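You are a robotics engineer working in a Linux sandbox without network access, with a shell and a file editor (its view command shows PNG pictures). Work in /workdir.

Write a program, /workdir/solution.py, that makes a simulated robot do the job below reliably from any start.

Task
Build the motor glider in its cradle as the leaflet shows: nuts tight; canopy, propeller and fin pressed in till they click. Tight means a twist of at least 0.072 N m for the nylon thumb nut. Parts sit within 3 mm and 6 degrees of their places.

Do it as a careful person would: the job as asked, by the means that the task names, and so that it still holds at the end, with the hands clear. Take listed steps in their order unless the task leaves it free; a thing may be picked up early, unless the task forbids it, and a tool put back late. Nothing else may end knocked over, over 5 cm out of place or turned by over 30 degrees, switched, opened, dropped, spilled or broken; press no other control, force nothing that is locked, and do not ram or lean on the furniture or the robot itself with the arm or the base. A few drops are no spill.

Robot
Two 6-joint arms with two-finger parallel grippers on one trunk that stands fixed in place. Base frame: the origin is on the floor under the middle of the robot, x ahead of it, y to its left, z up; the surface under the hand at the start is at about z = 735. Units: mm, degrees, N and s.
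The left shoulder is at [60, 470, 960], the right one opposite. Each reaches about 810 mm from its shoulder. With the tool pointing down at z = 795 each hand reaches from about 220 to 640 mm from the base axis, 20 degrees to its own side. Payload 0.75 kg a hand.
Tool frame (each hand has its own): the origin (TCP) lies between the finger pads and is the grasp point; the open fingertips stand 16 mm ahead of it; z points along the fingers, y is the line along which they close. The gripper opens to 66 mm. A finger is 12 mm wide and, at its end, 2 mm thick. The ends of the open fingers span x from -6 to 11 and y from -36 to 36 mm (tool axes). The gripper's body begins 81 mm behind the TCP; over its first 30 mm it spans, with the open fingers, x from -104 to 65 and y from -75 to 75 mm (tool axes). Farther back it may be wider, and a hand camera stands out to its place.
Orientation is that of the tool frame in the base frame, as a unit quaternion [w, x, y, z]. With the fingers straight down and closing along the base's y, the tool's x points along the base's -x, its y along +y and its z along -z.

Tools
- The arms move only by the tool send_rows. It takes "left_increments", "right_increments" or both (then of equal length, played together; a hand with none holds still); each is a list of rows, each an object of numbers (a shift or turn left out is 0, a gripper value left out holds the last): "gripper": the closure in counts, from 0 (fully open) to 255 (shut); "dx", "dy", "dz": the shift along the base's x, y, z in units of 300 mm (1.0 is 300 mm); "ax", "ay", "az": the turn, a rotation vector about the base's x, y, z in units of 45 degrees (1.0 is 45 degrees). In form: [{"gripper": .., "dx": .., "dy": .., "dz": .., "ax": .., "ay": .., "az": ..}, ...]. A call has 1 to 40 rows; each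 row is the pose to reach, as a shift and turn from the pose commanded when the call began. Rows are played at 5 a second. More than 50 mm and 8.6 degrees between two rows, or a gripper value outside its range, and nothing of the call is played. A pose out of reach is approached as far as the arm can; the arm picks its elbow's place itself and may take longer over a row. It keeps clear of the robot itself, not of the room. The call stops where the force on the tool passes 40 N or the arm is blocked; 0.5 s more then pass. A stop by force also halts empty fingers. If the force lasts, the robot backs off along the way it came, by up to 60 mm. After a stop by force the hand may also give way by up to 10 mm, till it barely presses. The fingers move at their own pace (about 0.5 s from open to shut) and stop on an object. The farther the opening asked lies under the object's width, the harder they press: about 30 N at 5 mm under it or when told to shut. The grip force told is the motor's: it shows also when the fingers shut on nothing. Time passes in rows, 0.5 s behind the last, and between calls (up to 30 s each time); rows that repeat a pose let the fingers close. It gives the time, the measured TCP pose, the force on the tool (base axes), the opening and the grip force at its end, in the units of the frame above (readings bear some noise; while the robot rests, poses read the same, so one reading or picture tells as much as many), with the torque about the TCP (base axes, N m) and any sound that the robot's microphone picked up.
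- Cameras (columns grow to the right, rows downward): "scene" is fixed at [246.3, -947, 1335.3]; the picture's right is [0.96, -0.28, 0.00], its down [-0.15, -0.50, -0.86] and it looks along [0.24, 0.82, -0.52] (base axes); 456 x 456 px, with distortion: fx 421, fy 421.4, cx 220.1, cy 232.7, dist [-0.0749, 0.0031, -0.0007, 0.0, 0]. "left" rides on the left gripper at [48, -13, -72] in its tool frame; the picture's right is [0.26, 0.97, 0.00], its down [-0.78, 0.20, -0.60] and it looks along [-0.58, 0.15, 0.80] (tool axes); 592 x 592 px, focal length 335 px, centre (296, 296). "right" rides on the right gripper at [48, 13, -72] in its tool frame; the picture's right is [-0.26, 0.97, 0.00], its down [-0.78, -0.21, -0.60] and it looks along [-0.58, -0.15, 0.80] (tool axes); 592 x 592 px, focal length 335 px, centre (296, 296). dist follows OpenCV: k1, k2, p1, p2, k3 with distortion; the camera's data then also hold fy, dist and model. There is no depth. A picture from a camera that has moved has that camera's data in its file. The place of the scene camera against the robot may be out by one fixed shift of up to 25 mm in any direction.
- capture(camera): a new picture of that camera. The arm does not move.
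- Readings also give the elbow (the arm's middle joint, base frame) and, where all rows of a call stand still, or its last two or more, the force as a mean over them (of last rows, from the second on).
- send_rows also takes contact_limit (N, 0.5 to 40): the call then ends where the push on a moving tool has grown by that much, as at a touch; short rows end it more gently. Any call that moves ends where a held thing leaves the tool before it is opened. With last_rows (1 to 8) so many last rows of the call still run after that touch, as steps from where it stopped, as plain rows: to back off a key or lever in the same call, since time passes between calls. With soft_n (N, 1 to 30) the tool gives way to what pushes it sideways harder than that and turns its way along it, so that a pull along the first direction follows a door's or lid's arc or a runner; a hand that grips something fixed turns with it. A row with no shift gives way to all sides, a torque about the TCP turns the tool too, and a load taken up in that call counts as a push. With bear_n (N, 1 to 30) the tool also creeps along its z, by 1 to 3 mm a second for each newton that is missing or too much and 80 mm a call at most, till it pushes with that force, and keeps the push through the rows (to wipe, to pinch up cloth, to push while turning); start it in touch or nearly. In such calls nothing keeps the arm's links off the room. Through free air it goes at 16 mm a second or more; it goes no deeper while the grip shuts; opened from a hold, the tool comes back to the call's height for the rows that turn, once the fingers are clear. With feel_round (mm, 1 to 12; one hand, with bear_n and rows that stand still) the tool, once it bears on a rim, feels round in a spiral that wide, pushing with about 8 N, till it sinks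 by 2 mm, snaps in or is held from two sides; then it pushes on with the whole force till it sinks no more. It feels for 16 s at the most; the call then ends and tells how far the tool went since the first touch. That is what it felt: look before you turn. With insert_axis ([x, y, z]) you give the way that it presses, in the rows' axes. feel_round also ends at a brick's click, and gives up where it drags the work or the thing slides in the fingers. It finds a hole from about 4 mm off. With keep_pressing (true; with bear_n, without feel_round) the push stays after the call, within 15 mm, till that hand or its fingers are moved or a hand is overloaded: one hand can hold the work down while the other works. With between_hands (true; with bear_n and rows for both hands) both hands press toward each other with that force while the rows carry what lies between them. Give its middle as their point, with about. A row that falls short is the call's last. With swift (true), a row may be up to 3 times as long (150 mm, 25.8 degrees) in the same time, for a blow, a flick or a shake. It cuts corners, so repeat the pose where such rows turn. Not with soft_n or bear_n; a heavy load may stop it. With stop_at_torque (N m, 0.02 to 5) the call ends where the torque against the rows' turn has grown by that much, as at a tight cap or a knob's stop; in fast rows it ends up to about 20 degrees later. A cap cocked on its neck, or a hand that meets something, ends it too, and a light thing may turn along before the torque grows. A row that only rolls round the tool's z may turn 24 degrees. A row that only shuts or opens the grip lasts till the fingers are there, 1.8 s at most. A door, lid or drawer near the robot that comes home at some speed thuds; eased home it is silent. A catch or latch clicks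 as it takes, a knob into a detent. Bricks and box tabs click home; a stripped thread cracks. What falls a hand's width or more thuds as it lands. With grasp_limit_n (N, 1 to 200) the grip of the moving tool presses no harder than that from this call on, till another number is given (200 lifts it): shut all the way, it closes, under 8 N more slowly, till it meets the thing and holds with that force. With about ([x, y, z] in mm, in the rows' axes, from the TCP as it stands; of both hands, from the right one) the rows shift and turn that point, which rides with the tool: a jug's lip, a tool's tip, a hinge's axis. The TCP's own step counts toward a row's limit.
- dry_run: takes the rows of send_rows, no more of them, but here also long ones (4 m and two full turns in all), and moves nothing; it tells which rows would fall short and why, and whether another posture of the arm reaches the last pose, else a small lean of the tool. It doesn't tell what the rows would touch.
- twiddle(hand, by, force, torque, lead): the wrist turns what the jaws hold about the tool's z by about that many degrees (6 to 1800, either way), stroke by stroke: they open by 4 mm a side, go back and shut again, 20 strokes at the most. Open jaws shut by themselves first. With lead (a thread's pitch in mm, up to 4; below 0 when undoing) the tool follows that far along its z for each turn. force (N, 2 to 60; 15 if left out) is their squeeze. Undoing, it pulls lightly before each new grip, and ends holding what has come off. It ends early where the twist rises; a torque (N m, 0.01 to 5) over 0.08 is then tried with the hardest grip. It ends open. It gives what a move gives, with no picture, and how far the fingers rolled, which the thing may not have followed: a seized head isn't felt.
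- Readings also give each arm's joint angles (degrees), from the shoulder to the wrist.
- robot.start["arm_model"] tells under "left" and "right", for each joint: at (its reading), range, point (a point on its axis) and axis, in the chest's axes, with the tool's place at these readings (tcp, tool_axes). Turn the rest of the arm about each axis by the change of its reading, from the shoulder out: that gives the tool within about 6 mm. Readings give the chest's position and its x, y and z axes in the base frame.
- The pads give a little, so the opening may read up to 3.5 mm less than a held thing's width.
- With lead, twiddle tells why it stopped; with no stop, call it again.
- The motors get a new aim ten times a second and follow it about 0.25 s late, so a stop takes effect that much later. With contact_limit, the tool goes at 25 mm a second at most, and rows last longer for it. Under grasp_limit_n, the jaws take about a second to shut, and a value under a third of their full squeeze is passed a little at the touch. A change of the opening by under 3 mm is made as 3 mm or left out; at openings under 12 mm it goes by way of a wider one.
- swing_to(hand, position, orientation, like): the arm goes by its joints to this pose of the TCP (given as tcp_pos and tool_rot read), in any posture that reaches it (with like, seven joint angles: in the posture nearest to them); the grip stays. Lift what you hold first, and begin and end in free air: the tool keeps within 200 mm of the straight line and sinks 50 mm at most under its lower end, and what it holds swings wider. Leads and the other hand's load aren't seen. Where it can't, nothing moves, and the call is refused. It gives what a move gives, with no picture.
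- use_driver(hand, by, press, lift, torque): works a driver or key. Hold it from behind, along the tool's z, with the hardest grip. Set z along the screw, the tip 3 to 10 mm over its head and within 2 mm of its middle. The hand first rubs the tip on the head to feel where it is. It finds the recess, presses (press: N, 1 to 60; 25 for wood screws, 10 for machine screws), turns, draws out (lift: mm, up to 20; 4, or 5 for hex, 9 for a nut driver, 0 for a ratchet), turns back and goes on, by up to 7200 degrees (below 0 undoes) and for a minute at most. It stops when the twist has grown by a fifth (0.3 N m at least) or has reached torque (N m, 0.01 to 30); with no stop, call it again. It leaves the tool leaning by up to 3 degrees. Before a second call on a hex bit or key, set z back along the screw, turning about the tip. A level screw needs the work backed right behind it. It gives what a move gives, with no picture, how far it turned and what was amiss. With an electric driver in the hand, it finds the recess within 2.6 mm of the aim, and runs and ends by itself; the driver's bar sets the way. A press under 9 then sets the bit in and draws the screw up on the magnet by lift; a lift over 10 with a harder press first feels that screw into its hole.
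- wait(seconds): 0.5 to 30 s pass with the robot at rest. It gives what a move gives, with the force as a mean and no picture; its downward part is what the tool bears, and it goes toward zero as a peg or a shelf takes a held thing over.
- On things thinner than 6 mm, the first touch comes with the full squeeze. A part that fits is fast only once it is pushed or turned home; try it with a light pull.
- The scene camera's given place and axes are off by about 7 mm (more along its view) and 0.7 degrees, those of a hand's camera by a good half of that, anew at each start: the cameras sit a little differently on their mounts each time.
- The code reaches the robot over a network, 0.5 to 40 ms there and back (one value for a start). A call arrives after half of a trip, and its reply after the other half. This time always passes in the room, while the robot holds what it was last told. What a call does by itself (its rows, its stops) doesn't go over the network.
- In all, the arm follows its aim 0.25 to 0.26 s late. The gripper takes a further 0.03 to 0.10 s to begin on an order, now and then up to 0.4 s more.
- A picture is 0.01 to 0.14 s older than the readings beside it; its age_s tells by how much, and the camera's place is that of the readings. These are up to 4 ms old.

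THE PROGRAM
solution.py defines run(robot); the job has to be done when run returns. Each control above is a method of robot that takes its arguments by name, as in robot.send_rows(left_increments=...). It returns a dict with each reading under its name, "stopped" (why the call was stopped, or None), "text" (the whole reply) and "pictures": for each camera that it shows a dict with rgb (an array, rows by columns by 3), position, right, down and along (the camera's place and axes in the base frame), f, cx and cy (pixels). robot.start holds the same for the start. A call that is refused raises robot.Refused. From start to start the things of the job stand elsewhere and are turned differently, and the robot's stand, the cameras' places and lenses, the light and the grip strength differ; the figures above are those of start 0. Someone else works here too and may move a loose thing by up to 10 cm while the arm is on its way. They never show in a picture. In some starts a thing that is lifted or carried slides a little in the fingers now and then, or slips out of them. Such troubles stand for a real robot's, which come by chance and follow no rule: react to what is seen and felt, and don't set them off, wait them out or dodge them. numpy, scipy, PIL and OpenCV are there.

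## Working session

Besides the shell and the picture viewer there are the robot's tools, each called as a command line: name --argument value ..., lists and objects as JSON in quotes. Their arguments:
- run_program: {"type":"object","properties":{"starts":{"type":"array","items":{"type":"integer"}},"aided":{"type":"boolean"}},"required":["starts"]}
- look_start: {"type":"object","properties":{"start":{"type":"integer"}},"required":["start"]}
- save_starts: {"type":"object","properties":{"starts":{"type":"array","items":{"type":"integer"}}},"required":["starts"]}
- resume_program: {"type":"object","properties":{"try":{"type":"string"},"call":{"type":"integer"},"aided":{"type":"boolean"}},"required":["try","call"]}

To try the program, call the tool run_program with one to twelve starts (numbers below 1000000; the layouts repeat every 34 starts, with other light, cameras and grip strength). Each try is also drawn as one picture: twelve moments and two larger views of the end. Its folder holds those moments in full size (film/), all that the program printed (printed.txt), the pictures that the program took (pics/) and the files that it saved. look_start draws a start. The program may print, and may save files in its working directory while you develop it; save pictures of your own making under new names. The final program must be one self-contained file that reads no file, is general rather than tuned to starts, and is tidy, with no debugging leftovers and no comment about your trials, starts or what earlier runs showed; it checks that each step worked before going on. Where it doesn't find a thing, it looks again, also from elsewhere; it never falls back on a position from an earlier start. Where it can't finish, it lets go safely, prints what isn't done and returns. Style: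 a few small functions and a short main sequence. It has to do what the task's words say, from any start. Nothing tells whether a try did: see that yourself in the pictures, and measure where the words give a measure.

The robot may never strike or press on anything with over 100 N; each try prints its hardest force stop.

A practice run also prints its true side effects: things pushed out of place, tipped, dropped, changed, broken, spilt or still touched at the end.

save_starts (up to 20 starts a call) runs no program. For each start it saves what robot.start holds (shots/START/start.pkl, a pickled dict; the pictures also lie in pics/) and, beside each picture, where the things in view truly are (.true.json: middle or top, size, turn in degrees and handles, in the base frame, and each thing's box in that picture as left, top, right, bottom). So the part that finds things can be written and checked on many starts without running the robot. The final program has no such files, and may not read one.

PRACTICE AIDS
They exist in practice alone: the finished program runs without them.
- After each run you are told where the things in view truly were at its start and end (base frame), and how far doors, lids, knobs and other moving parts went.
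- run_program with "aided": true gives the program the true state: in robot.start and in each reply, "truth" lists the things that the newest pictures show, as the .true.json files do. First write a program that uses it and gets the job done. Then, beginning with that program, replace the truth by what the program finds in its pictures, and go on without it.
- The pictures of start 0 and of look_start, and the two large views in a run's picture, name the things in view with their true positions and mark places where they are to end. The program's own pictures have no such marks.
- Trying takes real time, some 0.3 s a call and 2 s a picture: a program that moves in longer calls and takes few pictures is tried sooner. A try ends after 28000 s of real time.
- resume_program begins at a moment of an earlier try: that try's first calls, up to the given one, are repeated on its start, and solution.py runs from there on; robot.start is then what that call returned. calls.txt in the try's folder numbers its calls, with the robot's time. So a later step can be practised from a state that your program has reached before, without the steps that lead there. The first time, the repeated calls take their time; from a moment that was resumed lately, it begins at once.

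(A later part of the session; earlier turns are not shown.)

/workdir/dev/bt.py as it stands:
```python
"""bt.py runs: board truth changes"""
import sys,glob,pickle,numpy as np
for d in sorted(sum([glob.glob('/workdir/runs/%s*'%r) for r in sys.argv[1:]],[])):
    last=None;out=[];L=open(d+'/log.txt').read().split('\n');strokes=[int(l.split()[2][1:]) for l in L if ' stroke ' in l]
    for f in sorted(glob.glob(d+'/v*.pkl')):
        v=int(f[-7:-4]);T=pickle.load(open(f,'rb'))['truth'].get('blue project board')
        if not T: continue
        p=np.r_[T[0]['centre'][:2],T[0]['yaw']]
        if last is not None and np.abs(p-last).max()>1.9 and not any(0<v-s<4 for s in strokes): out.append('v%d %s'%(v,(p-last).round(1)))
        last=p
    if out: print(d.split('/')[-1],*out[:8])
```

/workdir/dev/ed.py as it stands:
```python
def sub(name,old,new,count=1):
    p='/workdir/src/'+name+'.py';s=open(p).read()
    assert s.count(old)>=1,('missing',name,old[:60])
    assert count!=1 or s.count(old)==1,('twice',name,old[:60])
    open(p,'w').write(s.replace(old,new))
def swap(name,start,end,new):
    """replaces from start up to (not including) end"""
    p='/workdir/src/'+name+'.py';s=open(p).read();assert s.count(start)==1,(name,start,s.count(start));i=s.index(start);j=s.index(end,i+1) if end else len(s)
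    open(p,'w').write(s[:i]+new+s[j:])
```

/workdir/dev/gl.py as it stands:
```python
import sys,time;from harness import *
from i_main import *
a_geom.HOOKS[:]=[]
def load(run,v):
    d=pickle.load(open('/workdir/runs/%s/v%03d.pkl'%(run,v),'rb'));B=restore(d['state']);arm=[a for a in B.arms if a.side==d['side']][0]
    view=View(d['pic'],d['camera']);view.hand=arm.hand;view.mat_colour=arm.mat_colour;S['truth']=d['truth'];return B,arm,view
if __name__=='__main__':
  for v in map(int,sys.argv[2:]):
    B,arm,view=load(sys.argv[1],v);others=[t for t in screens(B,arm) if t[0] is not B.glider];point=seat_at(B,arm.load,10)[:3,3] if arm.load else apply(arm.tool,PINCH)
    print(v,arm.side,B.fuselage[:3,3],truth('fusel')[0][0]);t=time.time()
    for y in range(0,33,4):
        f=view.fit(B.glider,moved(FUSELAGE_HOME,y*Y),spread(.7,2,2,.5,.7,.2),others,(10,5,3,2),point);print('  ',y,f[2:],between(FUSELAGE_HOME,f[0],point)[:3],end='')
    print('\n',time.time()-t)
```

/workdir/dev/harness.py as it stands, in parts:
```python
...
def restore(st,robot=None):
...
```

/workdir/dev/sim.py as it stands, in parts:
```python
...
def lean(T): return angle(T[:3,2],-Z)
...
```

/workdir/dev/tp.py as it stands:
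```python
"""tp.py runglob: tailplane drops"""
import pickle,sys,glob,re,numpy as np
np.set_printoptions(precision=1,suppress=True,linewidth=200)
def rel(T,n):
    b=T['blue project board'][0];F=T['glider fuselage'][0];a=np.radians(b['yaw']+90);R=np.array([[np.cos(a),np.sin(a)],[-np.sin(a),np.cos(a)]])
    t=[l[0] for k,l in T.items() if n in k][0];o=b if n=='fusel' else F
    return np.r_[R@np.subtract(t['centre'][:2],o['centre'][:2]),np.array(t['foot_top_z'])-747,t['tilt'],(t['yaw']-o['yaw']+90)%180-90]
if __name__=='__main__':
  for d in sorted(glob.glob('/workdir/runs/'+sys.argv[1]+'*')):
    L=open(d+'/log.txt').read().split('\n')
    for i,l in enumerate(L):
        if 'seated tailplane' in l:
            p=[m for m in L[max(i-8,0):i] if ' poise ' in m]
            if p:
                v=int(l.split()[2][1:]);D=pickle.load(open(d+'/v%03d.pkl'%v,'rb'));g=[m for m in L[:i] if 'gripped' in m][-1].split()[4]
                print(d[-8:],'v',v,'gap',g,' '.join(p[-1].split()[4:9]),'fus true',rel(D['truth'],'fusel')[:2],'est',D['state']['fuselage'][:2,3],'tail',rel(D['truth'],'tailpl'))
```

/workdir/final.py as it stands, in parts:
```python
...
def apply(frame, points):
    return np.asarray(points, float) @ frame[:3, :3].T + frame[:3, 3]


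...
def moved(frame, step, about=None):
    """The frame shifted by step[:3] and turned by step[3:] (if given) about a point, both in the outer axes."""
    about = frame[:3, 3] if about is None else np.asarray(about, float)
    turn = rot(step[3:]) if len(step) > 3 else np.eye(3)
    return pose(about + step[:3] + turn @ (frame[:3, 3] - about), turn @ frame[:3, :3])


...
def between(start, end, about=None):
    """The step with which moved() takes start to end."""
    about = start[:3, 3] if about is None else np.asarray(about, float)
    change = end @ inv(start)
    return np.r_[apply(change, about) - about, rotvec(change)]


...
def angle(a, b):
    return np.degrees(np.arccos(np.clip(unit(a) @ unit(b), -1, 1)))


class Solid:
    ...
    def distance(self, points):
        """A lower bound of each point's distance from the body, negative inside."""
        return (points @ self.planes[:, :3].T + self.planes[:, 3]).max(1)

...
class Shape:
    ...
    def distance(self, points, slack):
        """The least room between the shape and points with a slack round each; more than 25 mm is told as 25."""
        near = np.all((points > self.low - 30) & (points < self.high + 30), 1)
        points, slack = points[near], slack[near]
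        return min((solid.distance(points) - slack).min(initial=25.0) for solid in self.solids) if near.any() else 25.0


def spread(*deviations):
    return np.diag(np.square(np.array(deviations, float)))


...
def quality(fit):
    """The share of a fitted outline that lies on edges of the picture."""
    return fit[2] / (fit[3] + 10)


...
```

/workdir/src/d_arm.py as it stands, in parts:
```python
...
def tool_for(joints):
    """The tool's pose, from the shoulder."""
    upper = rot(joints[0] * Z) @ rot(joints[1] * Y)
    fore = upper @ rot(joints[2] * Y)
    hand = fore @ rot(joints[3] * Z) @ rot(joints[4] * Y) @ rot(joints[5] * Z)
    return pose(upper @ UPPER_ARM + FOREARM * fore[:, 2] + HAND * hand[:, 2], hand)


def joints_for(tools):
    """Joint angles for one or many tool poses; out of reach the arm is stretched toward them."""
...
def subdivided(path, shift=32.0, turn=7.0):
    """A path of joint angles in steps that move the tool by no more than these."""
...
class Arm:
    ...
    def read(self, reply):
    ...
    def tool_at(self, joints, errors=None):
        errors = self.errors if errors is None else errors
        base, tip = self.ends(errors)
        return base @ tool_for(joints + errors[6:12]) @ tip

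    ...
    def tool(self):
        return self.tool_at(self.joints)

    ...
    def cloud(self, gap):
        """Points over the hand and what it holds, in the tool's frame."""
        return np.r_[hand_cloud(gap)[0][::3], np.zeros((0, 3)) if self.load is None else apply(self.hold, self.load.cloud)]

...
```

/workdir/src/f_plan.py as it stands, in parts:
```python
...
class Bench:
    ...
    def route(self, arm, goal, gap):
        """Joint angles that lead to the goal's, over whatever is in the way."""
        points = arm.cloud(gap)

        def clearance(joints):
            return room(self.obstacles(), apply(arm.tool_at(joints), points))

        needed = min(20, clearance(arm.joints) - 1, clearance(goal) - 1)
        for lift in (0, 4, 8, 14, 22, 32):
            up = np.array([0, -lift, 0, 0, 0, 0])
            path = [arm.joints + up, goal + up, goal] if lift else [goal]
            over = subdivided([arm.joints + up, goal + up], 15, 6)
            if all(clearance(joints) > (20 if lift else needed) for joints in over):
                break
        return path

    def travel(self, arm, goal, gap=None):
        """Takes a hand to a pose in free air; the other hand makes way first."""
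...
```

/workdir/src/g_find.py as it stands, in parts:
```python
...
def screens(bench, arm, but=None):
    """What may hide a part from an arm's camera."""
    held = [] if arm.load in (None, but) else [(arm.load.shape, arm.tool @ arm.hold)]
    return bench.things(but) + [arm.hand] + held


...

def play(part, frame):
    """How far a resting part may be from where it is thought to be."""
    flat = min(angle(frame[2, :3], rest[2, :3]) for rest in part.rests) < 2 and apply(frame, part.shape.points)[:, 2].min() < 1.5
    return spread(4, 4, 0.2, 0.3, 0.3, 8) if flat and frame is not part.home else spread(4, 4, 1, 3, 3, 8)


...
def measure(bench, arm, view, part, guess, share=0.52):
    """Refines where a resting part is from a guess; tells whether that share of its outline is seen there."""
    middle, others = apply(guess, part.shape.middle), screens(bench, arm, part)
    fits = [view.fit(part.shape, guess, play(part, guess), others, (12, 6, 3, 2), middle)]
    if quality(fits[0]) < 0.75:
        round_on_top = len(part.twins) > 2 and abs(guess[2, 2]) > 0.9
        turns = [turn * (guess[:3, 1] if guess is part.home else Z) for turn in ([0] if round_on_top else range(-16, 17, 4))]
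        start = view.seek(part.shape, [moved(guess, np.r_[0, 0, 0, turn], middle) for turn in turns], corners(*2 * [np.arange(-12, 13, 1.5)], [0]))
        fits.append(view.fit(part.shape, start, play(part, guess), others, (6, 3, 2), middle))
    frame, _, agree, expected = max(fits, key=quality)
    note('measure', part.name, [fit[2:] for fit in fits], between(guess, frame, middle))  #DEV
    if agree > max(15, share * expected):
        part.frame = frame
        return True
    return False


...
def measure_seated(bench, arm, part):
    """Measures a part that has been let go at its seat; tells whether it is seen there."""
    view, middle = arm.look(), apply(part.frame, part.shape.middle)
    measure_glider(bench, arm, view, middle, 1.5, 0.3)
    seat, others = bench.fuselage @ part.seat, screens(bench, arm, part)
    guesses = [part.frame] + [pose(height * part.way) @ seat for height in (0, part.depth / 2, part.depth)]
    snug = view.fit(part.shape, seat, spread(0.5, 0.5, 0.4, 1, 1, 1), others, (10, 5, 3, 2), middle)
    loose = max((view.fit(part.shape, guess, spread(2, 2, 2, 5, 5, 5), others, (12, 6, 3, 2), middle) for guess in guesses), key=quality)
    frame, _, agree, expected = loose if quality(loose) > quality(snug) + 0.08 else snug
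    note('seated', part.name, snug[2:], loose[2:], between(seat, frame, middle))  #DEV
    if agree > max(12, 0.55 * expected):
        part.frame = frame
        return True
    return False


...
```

```bash
cd /workdir/dev; cat > t12.py <<'E'
from gl import *
run='052_start243'
B,arm,view=load(run,116)
calls=[]
with open('/workdir/runs/%s/calls.pkl'%run,'rb') as f:
    while True:
        try: calls.append(pickle.load(f))
        except EOFError: break
C={c[0]:c for c in calls}
arm.load.frame=None
names=['ground','beam','stands','glider']
def clear(t):
    pts=apply(t,arm.cloud(arm.gap));g=B.glider;p=apply(inv(B.fuselage),pts)
    d=np.array([s.distance(p) for s in g.solids]);i,j=np.unravel_index(d.argmin(),d.shape)
    return '%.0f solid%d at %s tool %s'%(d.min(),i,pts[j].round(),arm.cloud(arm.gap)[j].round())
for n in range(457,464):
    if n not in C: continue
    before=tool_for(arm.joints);k=C[n][2]
    if n>458:
        rows=k['left_increments']
        for r in rows[::3]:
            st=np.array([r[x] for x in('dx','dy','dz','ax','ay','az')])*(300,300,300,45,45,45)
            t=arm.tool_at(joints_for(moved(before,st)));print('   ',apply(t,PINCH).round(),clear(t))
    arm.read(C[n][3]);print(n,apply(arm.tool,PINCH).round(),arm.tool[:3,2].round(2),clear(arm.tool))
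print([ (i,s.middle.round()) for i,s in enumerate(B.glider.solids)])
E
python t12.py
```

```text
457 [ 55. 194.   7.] [-0.49 -0.13 -0.86] 1 solid20 at [ 62. 208.  51.] tool [ 18.  11. -28.]
    [ 55. 194.  15.] 0 solid20 at [ 60. 207.  52.] tool [ 16.  10. -22.]
459 [ 54. 195.   7.] [-0.49 -0.12 -0.86] 1 solid20 at [ 61. 208.  51.] tool [ 18.  11. -28.]
    [ 59. 187.   7.] 1 solid20 at [ 65. 207.  58.] tool [ 20.  17. -35.]
    [ 67. 182.  12.] 4 solid20 at [ 70. 208.  56.] tool [ 18.  24. -28.]
460 [ 66. 182.  12.] [-0.49 -0.13 -0.86] 4 solid20 at [ 70. 208.  56.] tool [ 18.  24. -28.]
    [ 66. 182.  23.] 2 solid20 at [ 67. 205.  54.] tool [ 14.  21. -15.]
    [ 68. 181.  51.] 7 solid20 at [ 73. 198.  62.] tool [ 2. 15.  1.]
    [ 68. 182.  78.] 15 solid20 at [ 68. 189.  72.] tool [ 0.  8. 19.]
461 [ 66. 182.  62.] [-0.5  -0.13 -0.86] 10 solid20 at [ 75. 198.  66.] tool [-4. 13.  5.]
    [ 71. 179.  83.] 20 solid20 at [ 69. 185.  76.] tool [ 2.  6. 21.]
    [ 72. 167.  99.] 30 solid0 at [ 66. 167.  92.] tool [ 7.  1. 23.]
    [ 71. 155.  98.] 30 solid0 at [ 66. 154.  91.] tool [ 7. -1. 23.]
    [ 71. 143.  99.] 29 solid0 at [ 66. 143.  92.] tool [ 7. -1. 23.]
    [ 70. 131. 101.] 30 solid0 at [ 67. 131.  93.] tool [ 6. -1. 23.]
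    [ 69. 118. 105.] 33 solid4 at [ 64. 110. 103.] tool [-2. -7. 18.]
    [ 67. 105. 111.] 28 solid4 at [ 60. 100. 107.] tool [ 0. -8. 19.]
    [ 65.  90. 119.] 26 solid25 at [ 57.  88. 114.] tool [ 0. -8. 19.]
    [ 60.  75. 128.] 31 solid25 at [ 60.  77. 119.] tool [ 5. -3. 23.]
    [ 61.  71. 128.] 32 solid25 at [ 61.  72. 120.] tool [ 5. -3. 23.]
462 [ 60.  71. 127.] [ 0.15 -0.09 -0.98] 31 solid25 at [ 60.  72. 119.] tool [ 5. -3. 23.]
    [ 57.  64. 135.] 32 solid5 at [ 48.  60. 131.] tool [-5. -3. 17.]
    [ 49.  48. 146.] 39 solid5 at [ 50.  51. 137.] tool [ 4. -4. 22.]
    [ 39.  31. 158.] 50 solid28 at [ 39.  35. 150.] tool [ 2. -6. 21.]
    [ 26.  13. 172.] 64 solid28 at [ 25.  20. 164.] tool [-2. -6. 19.]
    [ 17.   4. 153.] 46 solid5 at [ 12.  10. 146.] tool [-5. -3. 17.]
    [ 16.   6. 136.] 30 solid6 at [ 12.   1. 129.] tool [-0.  7. 20.]
463 [ 20.   7. 145.] [ 0.38 -0.26 -0.89] 39 solid6 at [ 25.   8. 138.] tool [ 4. -4. 22.]
[(0, array([ 0., 75., 51.])), (1, array([  0., -81.,  51.])), (2, array([   0., -175.,   54.])), (3, array([  0., 185.,  55.])), (4, array([ 0., 27., 72.])), (5, array([ 0., 50., 90.])), (6, array([ 0.,  6., 90.])), (7, array([   0., -153.,   66.])), (8, array([   0., -199.,   66.])), (9, array([  0., 136.,  64.])), (10, array([ 0., 96., 64.])), (11, array([  0., -39.,  64.])), (12, array([  0., -44.,  76.])), (13, array([  0., -44.,  79.])), (14, array([  0., -71.,  64.])), (15, array([  0., -76.,  76.])), (16, array([  0., -76.,  79.])), (17, array([  0., 123.,  77.])), (18, array([  0., 216.,  56.])), (19, array([  0., 194.,  56.])), (20, array([ 33., 206.,  56.])), (21, array([-33., 206.,  56.])), (22, array([   0., -175.,   66.])), (23, array([   0., -179.,  103.])), (24, array([   0., -176.,   61.])), (25, array([ 0., 29., 84.])),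 (26, array([124.,  29.,  90.])), (27, array([-124.,   29.,   90.])), (28, array([ 0., 50., 95.]))]
```

```bash
cd /workdir/dev; cat so.py | head -30; python so.py 046 048 052 2>&1 | cut -c1-200 | head -50; for d in ../runs/046* ../runs/048* ../runs/052*; do echo -n "${d: -3}: "; grep -E 'Not done|built|STOPPED|cpu' $d/printed.txt | tr '\n' ' ' | cut -c1-150; echo; done
```

```text
import sys,glob,re,pickle,numpy as np
tot=0;starts=0
for f in sorted(sum([glob.glob('/workdir/runs/%s_*/log.txt'%r) for r in sys.argv[1:]],[])):
    name=None;held=None;last='';picks=0;ev=[]
    for l in open(f):
        w=l.split()
        if w[3]=='PLAN': name=w[4]
        if w[3]=='gripped': held=int(w[1][:-1]);picks+=1
        if w[3] in('seated','PLAN','CHECKPOINT') and 'over' not in l: held=None
        if w[3]=='TROUBLE':
            if held is not None and ('left the tool' in l or 'slipped' in l): ev.append('%s@%ds(%s,%s)'%(name,int(w[1][:-1])-held,last,w[2]))
            held=None
        if w[3] not in('look','!!','load','glider','TROUBLE'): last=w[3]
    tot+=picks;starts+=1
    if ev: print(f.split('/')[-2],picks,*ev)
print(starts,tot)
046_start171 20 propeller@18s(offset,v78)
046_start174 13 receiver@3s(gripped,v45) fin@5s(gripped,v123)
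046_start175 3 servo@10s(gripped,v64)
048_start193 13 wing@19s(offset,v131)
048_start194 13 battery@2s(lift,v22)
048_start195 12 tailplane@15s(rehearsed,v87)
048_start197 10 tailplane@15s(rehearsed,v109)
052_start247 12 servo@8s(lift,v39) tailplane@3s(lift,v133)
052_start266 14 tailplane@8s(lift,v79)
28 326
171: STOPPED [] cpu 112 real 3409 sim 1901 

172: Not done: servo, servo, canopy, propeller, tailplane, fin, wing, nut, nut cpu 93 real 993 sim 570 

173: STOPPED ['canopy', 'propeller', 'tailplane', 'fin', 'wing', 'nut', 'nut'] cpu 316 real 2732 sim 1903 

174: Not done: fin, wing, nut, nut cpu 180 real 2136 sim 1407 

175: Not done: servo, servo, canopy, propeller, tailplane, fin, wing, nut, nut cpu 249 real 2265 sim 1575 

176: STOPPED ['wing', 'nut', 'nut'] cpu 236 real 2910 sim 1902 

177: Not done: servo, servo, canopy, propeller, tailplane, fin, wing, nut, nut cpu 72 real 840 sim 517 

178: The glider is built. cpu 93 real 2719 sim 1513 

179: The glider is built. cpu 75 real 2403 sim 1251 

180: Not done: nut cpu 487 real 2957 sim 1539 

181: The glider is built. cpu 68 real 2304 sim 1210 

182: Not done: receiver, servo, servo, canopy, propeller, tailplane, fin, wing, nut, nut cpu 158 real 1749 sim 1018 

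188: The glider is built. cpu 71 real 2649 sim 1513 

189: STOPPED ['nut', 'nut'] cpu 357 real 3018 sim 2004 

190: The glider is built. cpu 80 real 2642 sim 1541 

191: The glider is built. cpu 86 real 2637 sim 1475 

192: Not done: receiver, servo, servo, canopy, propeller, tailplane, fin, wing, nut, nut cpu 140 real 1429 sim 970 

193: STOPPED ['wing', 'nut', 'nut'] cpu 177 real 3125 sim 2003 

194: The glider is built. cpu 68 real 2130 sim 1181 

195: The glider is built. cpu 88 real 2385 sim 1395 

196: The glider is built. cpu 165 real 2512 sim 1388 

197: STOPPED ['tailplane', 'fin', 'wing', 'nut', 'nut'] cpu 223 real 2762 sim 2003 

198: Not done: putting the board back Not done: nut, a click that has popped out cpu 90 real 3090 sim 1631 

204: The glider is built. cpu 69 real 2115 sim 1171 

243: STOPPED ['nut'] cpu 129 real 2997 sim 1701 

247: STOPPED ['tailplane', 'fin', 'wing', 'nut', 'nut'] cpu 658 real 2581 sim 1704 

260: Not done: battery, receiver, servo, servo, canopy, propeller, tailplane, fin, wing, nut, nut cpu 35 real 443 sim 379 

266: 
```

```bash
cd /workdir/dev; cat > t13.py <<'E'
import sys,glob,re,numpy as np
for f in sorted(sum([glob.glob('/workdir/runs/%s_*/log.txt'%r) for r in sys.argv[1:]],[])):
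    last='';ev=[]
    for l in open(f):
        w=l.split()
        if w[3]=='load' and last in('lift','rehearsed','offset','lift2'):
            x=np.array(re.findall(r'\[([-\d\. e]+)\]',l)[-1].split(),float);p=max(tuple(map(int,q)) for q in re.findall(r'\((\d+), (\d+)\)',l))
            if (np.abs(x)>(1.6,9,1.3,4,4,4)).any(): ev.append('%s %s after %s %s %s'%(w[2],w[4],last,p,x.round(1)))
        if w[3] not in('look','!!','load','glider'): last=w[3]
    for e in ev[:4]: print(f.split('/')[-2][-3:],e)
E
python t13.py 046 048 052 051 | head -70
```

```text
171 v78 propeller after rehearsed (162, 211) [-0.7  0.1  5.5  0.8 -0.6  0.7]
174 v66 receiver after rehearsed (38, 44) [ 0.9 -0.9 -0.7  2.   9.4 -0.1]
179 v80 tailplane after rehearsed (289, 303) [-1.2  0.1  1.9  0.4 -0.2  2.4]
180 v45 receiver after rehearsed (36, 47) [-0.1 -0.6 -0.9  3.   8.2  0.2]
190 v37 receiver after lift (33, 40) [-4.7  0.   4.7 -0.3 -4.5  0.6]
190 v41 receiver after lift (28, 32) [ -1.8   0.6   0.7  -0.1 -17.2   0.1]
190 v57 receiver after rehearsed (28, 34) [ -1.3   0.6   0.5  -0.2 -15.7   0.1]
192 v48 receiver after lift (44, 47) [-0.6  0.6  7.3  1.6 23.5 -0.1]
192 v127 battery after rehearsed (73, 75) [ -3.4  -0.1   3.1   0.  -24.   -0.1]
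193 v19 battery after lift (45, 69) [ 0.8 -0.2  1.5 -0.   2.6 -0.1]
195 v99 wing after lift (200, 227) [ 0.2 -0.1  0.   0.3  4.  -0.2]
195 v125 nut after rehearsed (32, 38) [-1.3 -0.5  2.  -0.2 -4.7  0.1]
197 v23 battery after lift (60, 66) [ 0.3 -0.2  1.5 -0.1  0.5 -0.2]
197 v46 servo after lift (45, 59) [-2.5 -0.1  2.9  0.4 -7.6  1.6]
197 v88 canopy after lift (188, 201) [ 0.1  0.   2.8  0.  -1.   0.1]
198 v55 canopy after lift (148, 200) [-3.5  0.3 -0.1 -0.2  0.6 -0.2]
205 v42 battery after lift (66, 73) [-0.4  0.   4.1  0.   0.5 -0.3]
207 v56 canopy after rehearsed (190, 228) [-0.3  0.1 -0.2 -2.  10.   0. ]
207 v101 fin after rehearsed (84, 91) [ 6.5 -0.3  3.1  0.2 -6.9  0.6]
207 v103 fin after offset (111, 114) [  7.4   0.4  -4.5  -0.4 -23.2   0.8]
207 v143 wing after offset (94, 115) [ 0.2 -0.2 -0.2  0.2  4.  -0.3]
209 v24 battery after lift (96, 109) [-0.8 -0.2  0.5 -0.1  5.8 -0.2]
209 v31 battery after lift (90, 109) [-0.9 -0.2  0.6  0.1  5.4 -0.3]
209 v38 battery after lift (97, 110) [-0.9 -0.2  0.6  0.1  5.6 -0.3]
209 v45 battery after lift (97, 110) [-0.8 -0.2  0.6 -0.   5.5 -0.3]
211 v27 battery after rehearsed (84, 87) [ 0.3  0.  -0.2  0.   4.5 -0. ]
212 v25 battery after lift (72, 76) [ 3.2 -0.   0.7  0.8  0.9 -0.5]
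215 v255 tailplane after rehearsed (248, 330) [-0.4 -0.1 -0.7  0.4  6.3 -0.4]
243 v71 canopy after offset (130, 238) [ 1.7  0.1 -0.9  0.  -1.9 -0. ]
247 v82 fin after rehearsed (106, 126) [-3.6  0.   0.8 -0.9 -2.1  3.1]
266 v27 battery after lift (60, 68) [ 0.3 -0.2  1.5 -0.2 -1.  -0.2]
266 v59 canopy after lift (150, 204) [-2.8  0.3 -0.4 -0.8  0.1 -0.1]
```

```bash
cd /workdir/dev; cat > t14.py <<'E'
import sys,glob,re,numpy as np,pickle,collections
P=collections.defaultdict(list);R=collections.defaultdict(list)
for f in sorted(sum([glob.glob('/workdir/runs/%s_*/log.txt'%r) for r in sys.argv[1:]],[])):
    C={}
    with open(f.replace('log.txt','calls.pkl'),'rb') as g:
        while True:
            try: c=pickle.load(g);C[c[0]]=c
            except EOFError: break
    name=side=None;outs=[]
    for l in open(f):
        w=l.split()
        if w[3]=='PLAN': name,side=w[4],w[5]
        if w[3]=='push': outs.append(float(w[5]))
        elif outs and w[3]!='!!': P[name].append(round(min(outs),1));outs=[]
        if w[3]=='lift' and '[0. 0. 0.]' in l:
            n=int(w[0]);h=float(w[-1])
            if n+1 in C and n-1 in C: R[name].append((round(C[n+1][3][side+'_tcp_pos'][2]-C[n-1][3][side+'_tcp_pos'][2]-h),f.split('/')[-2][-3:],n))
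for k,v in P.items(): print(k,sorted(v)[:12],len(v))
for k,v in R.items(): print(k,sorted(v)[:5],np.median([x[0] for x in v]))
E
python t14.py 046 048 051 052; python bt.py 048 052 | cut -c1-200 | head -30; cat x15.py; grep -h gripped ../runs/048*/log.txt | awk '$7>55' | cut -c1-100 | head -12
```

```text
battery [-2.6, -2.4, -2.2, -2.2, -2.2, -2.1, -1.8, -1.6, -1.6, -1.3, -1.3, -1.1] 35
receiver [-2.0, -1.9, -1.7, -1.6, -1.5, -1.3, -1.3, -1.3, -1.2, -1.2, -1.2, -1.2] 43
servo [-2.1, -1.8, -1.7, -1.4, -1.4, -1.2, -1.1, -1.1, -1.0, -1.0, -1.0, -0.9] 64
canopy [-14.3, -7.0, -2.5, -1.3, -1.2, -1.2, -1.2, -0.8, -0.5, -0.3, -0.2, -0.2] 35
propeller [-27.8, -18.1, -17.9, -16.7, -11.7, -10.9, -10.8, -10.8, -10.6, -10.5, -10.3, -10.3] 46
fin [-12.8, -3.0, -2.8, 0.4, 0.4, 0.5, 0.5, 0.5, 0.5, 0.5, 0.7, 0.8] 23
wing [-4.5, -4.2, -3.6, -3.3, -3.0, -2.4, -2.0, -1.7, -1.5, -1.4, -1.4, -1.4] 28
nut [-5.4, -3.0, -2.8, -1.7, -1.5, -1.1, -1.0, -0.7, -0.2, 0.0, 0.3, 0.3] 15
battery [(-12, '211', 65), (-12, '213', 58), (-12, '247', 53), (-11, '205', 108), (-10, '190', 59)] -6.0
receiver [(-17, '190', 83), (-15, '192', 116), (-15, '196', 78), (-15, '205', 130), (-14, '194', 95)] -10.0
servo [(-16, '197', 230), (-10, '195', 197), (-10, '208', 271), (-9, '207', 105), (-8, '188', 171)] -4.0
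canopy [(-18, '190', 308), (-16, '204', 194), (-14, '215', 399), (-13, '215', 166), (-12, '193', 300)] -10.0
nut [(-20, '207', 817), (-18, '198', 187), (-16, '198', 542), (-16, '198', 606), (-16, '208', 584)] -11.0
propeller [(-7, '204', 231), (-6, '188', 263), (-6, '189', 719), (-6, '193', 348), (-6, '195', 249)] -5.0
tailplane [(-12, '212', 415), (-10, '207', 280), (-10, '207', 334), (-10, '266', 293), (-9, '207', 305)] -7.5
fin [(-29, '247', 280), (-12, '194', 271), (-12, '196', 263), (-12, '209', 445), (-12, '211', 543)] -10.5
wing [(-14, '188', 352), (-14, '207', 641), (-13, '213', 426), (-13, '213', 473), (-13, '266', 339)] -12.0
052_start247 v80 [-4.  0. -1.] v81 [-18.  35.  -1.]
from harness import *
import i_main
from i_main import *
from tp import rel
def run(robot):
    R,B=begin(robot);S['limit']=300;k=start_no()%4
    try:
        wake(B);draw_board(B,HANDY)
        p=B.parts[6];p.squeeze=(200,200,7,4)[k]
        arm=carry(B,p)
        hover(B,arm)
        if k==0:
            for g in (42,48,52,55,56.5):
                arm.step([np.zeros(6)]*4,np.linspace(arm.gap,g,4));say('open',g,arm.gap,arm.squeeze)
        if k==1:
            for f in (20,12,7,4):
                arm.step([np.zeros(6)]*4,0,grasp_limit_n=f);say('limit',f,arm.gap,arm.squeeze)
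        check_load(B,arm,.3,.3);say('T0',arm.gap,arm.squeeze,rel(S['truth'],'tailpl'))
        say('poised',poise(B,arm),arm.gap,arm.squeeze)
        say('CP','poised')
        g=arm.gap;part=p;part.frame,arm.load=arm.tool@arm.hold,None
        arm.step([np.zeros(6)]*12,np.linspace(g,63,12))
        arm.look();say('T1',arm.gap,rel(S['truth'],'tailpl'))
        arm.glide(pose(35*Z)@arm.tool,66)
        inspect(B,p,arm);say('T2',misfit(B,p),rel(S['truth'],'tailpl'))
    except (Stop,Trouble) as e: say('STOPPED',e)
298 599s v86 gripped 48.40 4.00 59.30 [-0.52 -1.04 -1.21] [-1.2 0.5 1.7]
751 1672s v304 gripped 48.90 3.60 59.30 [ 2.41 -1.28 -0.29] [-0.9 -0.7 0. ]
389 793s v110 gripped 48.80 5.70 59.30 [-1.26 -0.86 -1.48] [-1.2 0.3 0.7]
232 491s v70 gripped 48.00 4.60 59.30 [ 0.61 0.51 -1.47] [ 0.1 -0.1 0.7]
403 783s v114 gripped 50.50 6.20 59.30 [-0.5 -1.17 -0.98] [-0.5 0.3 0.7]
247 505s v72 gripped 49.50 4.70 59.30 [ 1.08 0.25 -0.53] [-1.3 0.7 2.5]
280 607s v85 gripped 48.60 3.90 59.30 [ 1.94 -0.38 -1.58] [0.2 0.5 0.9]
237 540s v69 gripped 48.30 6.70 59.30 [-0.49 -0.77 -1.74] [-1.6 -0.5 0.1]
352 718s v107 gripped 48.00 4.70 59.30 [ 0.32 -0.14 -1.36] [-1.5 -0.7 2. ]
258 535s v74 gripped 49.30 4.70 59.30 [ 0.67 -0.52 -1.16] [0.1 0.3 1.8]
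262 547s v78 gripped 49.30 5.50 59.30 [ 1.74 -0.52 -0.02] [0.4 0.5 1.4]
```

```bash
cd /workdir/dev; sed -i "s/R\[name\].append((round(C\[n+1\]\[3\]\[side+'_tcp_pos'\]\[2\]-C\[n-1\]\[3\]\[side+'_tcp_pos'\]\[2\]-h),/R[name].append((C[n+1][3][side+'_wrist_force'][2],round(C[n+1][3][side+'_tcp_pos'][2]-C[n-1][3][side+'_tcp_pos'][2]-h),/" t14.py; python t14.py 046 048 051 052 | tail -9
```

```text
battery [(-2.4, -10, '192', 345), (-2.1, -8, '243', 94), (-1.7, -3, '196', 56), (-1.6, -7, '247', 73), (-1.5, -8, '193', 38)] -0.9
receiver [(-1.8, -15, '205', 130), (-1.7, -9, '207', 81), (-1.5, -9, '193', 61), (-1.4, -10, '215', 87), (-1.4, -8, '208', 96)] -0.9
servo [(-2.2, -5, '213', 146), (-1.7, -4, '247', 159), (-1.6, -4, '247', 136), (-1.5, -10, '195', 197), (-1.5, -8, '188', 171)] -1.0
canopy [(-1.8, -18, '190', 308), (-1.3, -8, '213', 194), (-1.3, -7, '243', 209), (-1.2, -16, '204', 194), (-1.2, -14, '215', 399)] -0.8
nut [(-3.2, -16, '198', 542), (-2.4, -15, '212', 639), (-2.0, -16, '198', 606), (-2.0, -9, '191', 396), (-1.9, -11, '195', 484)] -1.0
propeller [(-2.3, -7, '204', 231), (-1.8, -6, '211', 459), (-1.8, -5, '209', 338), (-1.6, -5, '207', 222), (-1.5, -5, '215', 454)] -0.9
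tailplane [(-2.1, -7, '191', 233), (-2.0, -7, '213', 277), (-1.6, -10, '207', 280), (-1.6, -6, '194', 248), (-1.5, -7, '207', 255)] -0.9
fin [(-13.2, -29, '247', 280), (-1.5, -12, '196', 263), (-1.5, -10, '191', 256), (-1.4, -12, '194', 271), (-1.4, -12, '211', 543)] -0.9
wing [(-1.7, -14, '188', 352), (-1.6, -12, '215', 1005), (-1.4, -12, '198', 325), (-1.4, -10, '213', 410), (-1.3, -9, '190', 440)] -0.9
```

```bash
cd /workdir; rm -rf src_bak12; cp -r src src_bak12; cd dev; cat ed.py; cat > e8.py <<'E'
from ed import *
# ---- holders
sub('g_find','''def play(part, frame):
    """How far a resting part may be from where it is thought to be."""
    flat = min(angle(frame[2, :3], rest[2, :3]) for rest in part.rests) < 2 and apply(frame, part.shape.points)[:, 2].min() < 1.5
    return spread(4, 4, 0.2, 0.3, 0.3, 8) if flat and frame is not part.home else spread(4, 4, 1, 3, 3, 8)
''','''def housed(part, frame):
    """Whether a part is in its holder, in which it may lean."""
    return part.home is not None and norm((frame - part.home)[:3, 3]) < 12 and frame[2, 2] > 0.9


def play(part, frame):
    """How far a resting part may be from where it is thought to be."""
    if housed(part, frame):
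        return spread(3, 4, 1, 3, 5, 8)
    flat = min(angle(frame[2, :3], rest[2, :3]) for rest in part.rests) < 2 and apply(frame, part.shape.points)[:, 2].min() < 1.5
    return spread(4, 4, 0.2, 0.3, 0.3, 8) if flat else spread(4, 4, 1, 3, 3, 8)
''')
sub('g_find','''    middle, others = apply(guess, part.shape.middle), screens(bench, arm, part)
    fits = [view.fit(part.shape, guess, play(part, guess), others, (12, 6, 3, 2), middle)]
    if quality(fits[0]) < 0.75:
        round_on_top = len(part.twins) > 2 and abs(guess[2, 2]) > 0.9
        turns = [turn * (guess[:3, 1] if guess is part.home else Z) for turn in ([0] if round_on_top else range(-16, 17, 4))]
''','''    middle, axis = (guess[:3, 3], guess[:3, 1]) if housed(part, guess) else (apply(guess, part.shape.middle), Z)
    others = screens(bench, arm, part)
    fits = [view.fit(part.shape, guess, play(part, guess), others, (12, 6, 3, 2), middle)]
    if quality(fits[0]) < 0.75:
        round_on_top = len(part.twins) > 2 and abs(guess[2, 2]) > 0.9
        turns = [turn * axis for turn in ([0] if round_on_top else range(-16, 17, 4))]
''')
# ---- seated: the readings count the less, the farther they lie from where the part was let go
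sub('g_find','''    frame, _, agree, expected = loose if quality(loose) > quality(snug) + 0.08 else snug
''','''    odds = [quality(fit) - min(norm(apply(fit[0] - part.frame, part.shape.middle)), 10) / 70 for fit in (loose, snug)]
    frame, _, agree, expected = loose if odds[0] > odds[1] + 0.08 else snug
''')
# ---- route
swap('f_plan','''        needed = min(20, clearance(arm.joints) - 1''','''        return path

''','''        def needed(joints):
            return min(20, *(spare + norm(arm.tool_at(joints)[:3, 3] - place) / 5 for place, spare in ends))

        ends = [(arm.tool_at(joints)[:3, 3], clearance(joints) - 1) for joints in (arm.joints, goal)]
        for lift in (0, 4, 8, 14, 22, 32):
            up = np.array([0, -lift, 0, 0, 0, 0])
            path = [arm.joints + up, goal + up, goal] if lift else [goal]
            over = subdivided([arm.joints + up, goal + up], 15, 6)
            if all(clearance(joints) > (20 if lift else needed(joints)) for joints in over):
                break
''')
E
python e8.py; sed -n '/def route/,/def travel/p' ../src/f_plan.py
```

```text
def sub(name,old,new,count=1):
    p='/workdir/src/'+name+'.py';s=open(p).read()
    assert s.count(old)>=1,('missing',name,old[:60])
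    assert count!=1 or s.count(old)==1,('twice',name,old[:60])
    open(p,'w').write(s.replace(old,new))
def swap(name,start,end,new):
    """replaces from start up to (not including) end"""
    p='/workdir/src/'+name+'.py';s=open(p).read();assert s.count(start)==1,(name,start,s.count(start));i=s.index(start);j=s.index(end,i+1) if end else len(s)
    open(p,'w').write(s[:i]+new+s[j:])
    def route(self, arm, goal, gap):
        """Joint angles that lead to the goal's, over whatever is in the way."""
        points = arm.cloud(gap)

        def clearance(joints):
            return room(self.obstacles(), apply(arm.tool_at(joints), points))

        def needed(joints):
            return min(20, *(spare + norm(arm.tool_at(joints)[:3, 3] - place) / 5 for place, spare in ends))

        ends = [(arm.tool_at(joints)[:3, 3], clearance(joints) - 1) for joints in (arm.joints, goal)]
        for lift in (0, 4, 8, 14, 22, 32):
            up = np.array([0, -lift, 0, 0, 0, 0])
            path = [arm.joints + up, goal + up, goal] if lift else [goal]
            over = subdivided([arm.joints + up, goal + up], 15, 6)
            if all(clearance(joints) > (20 if lift else needed(joints)) for joints in over):
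                break
        return path

    def travel(self, arm, goal, gap=None):
```

```bash
cd /workdir/dev; cat > t15.py <<'E'
from gl import *
import glob
for d0 in sorted(sum([glob.glob('/workdir/runs/%s*'%r) for r in sys.argv[1:]],[])):
    o=[]
    for cp in('pulled','done3','done8'):
        try: B=restore(pickle.load(open(d0+'/cp_%s.pkl'%cp,'rb'))['state'])
        except Exception: continue
        o.append(between(B.arms[0].board,B.arms[1].board)[[0,1,5]].round())
    print(d0[-3:],*o)
E
python t15.py 048 052
```

```text
188 [-2.  4.  1.] [-3.  5.  0.] [-3.  5.  0.]
189 [-5.  2. -0.] [-5.  2.  0.] [-5.  2.  0.]
190 [5. 8. 1.] [5. 9. 1.] [5. 8. 1.]
191 [-2. -1.  0.] [-2. -0.  0.] [-2. -0. -0.]
192 [2. 8. 1.]
193 [-4. -2. -0.] [-4. -2. -0.]
194 [10. -5. -0.] [10. -5. -1.] [10. -5. -1.]
195 [ 4. -0.  0.] [3. 1. 0.] [3. 2. 0.]
196 [-6.  4.  0.] [-6.  5.  0.] [-5.  5.  0.]
197 [ 3. -1.  0.] [ 4. -1. -0.]
198 [-4. -5. -1.] [-4. -4. -1.] [-4. -4. -1.]
204 [-7.  6.  0.] [-7.  6.  1.] [-6.  5.  0.]
243 [ 5. -3. -0.] [ 6. -3. -0.] [ 7. -3. -0.]
247 [-2.  1. -0.] [-1.  2. -0.]
260 [6. 8. 3.]
266 [-4. -5. -0.] [-4. -4. -1.] [-4. -4. -1.]
```

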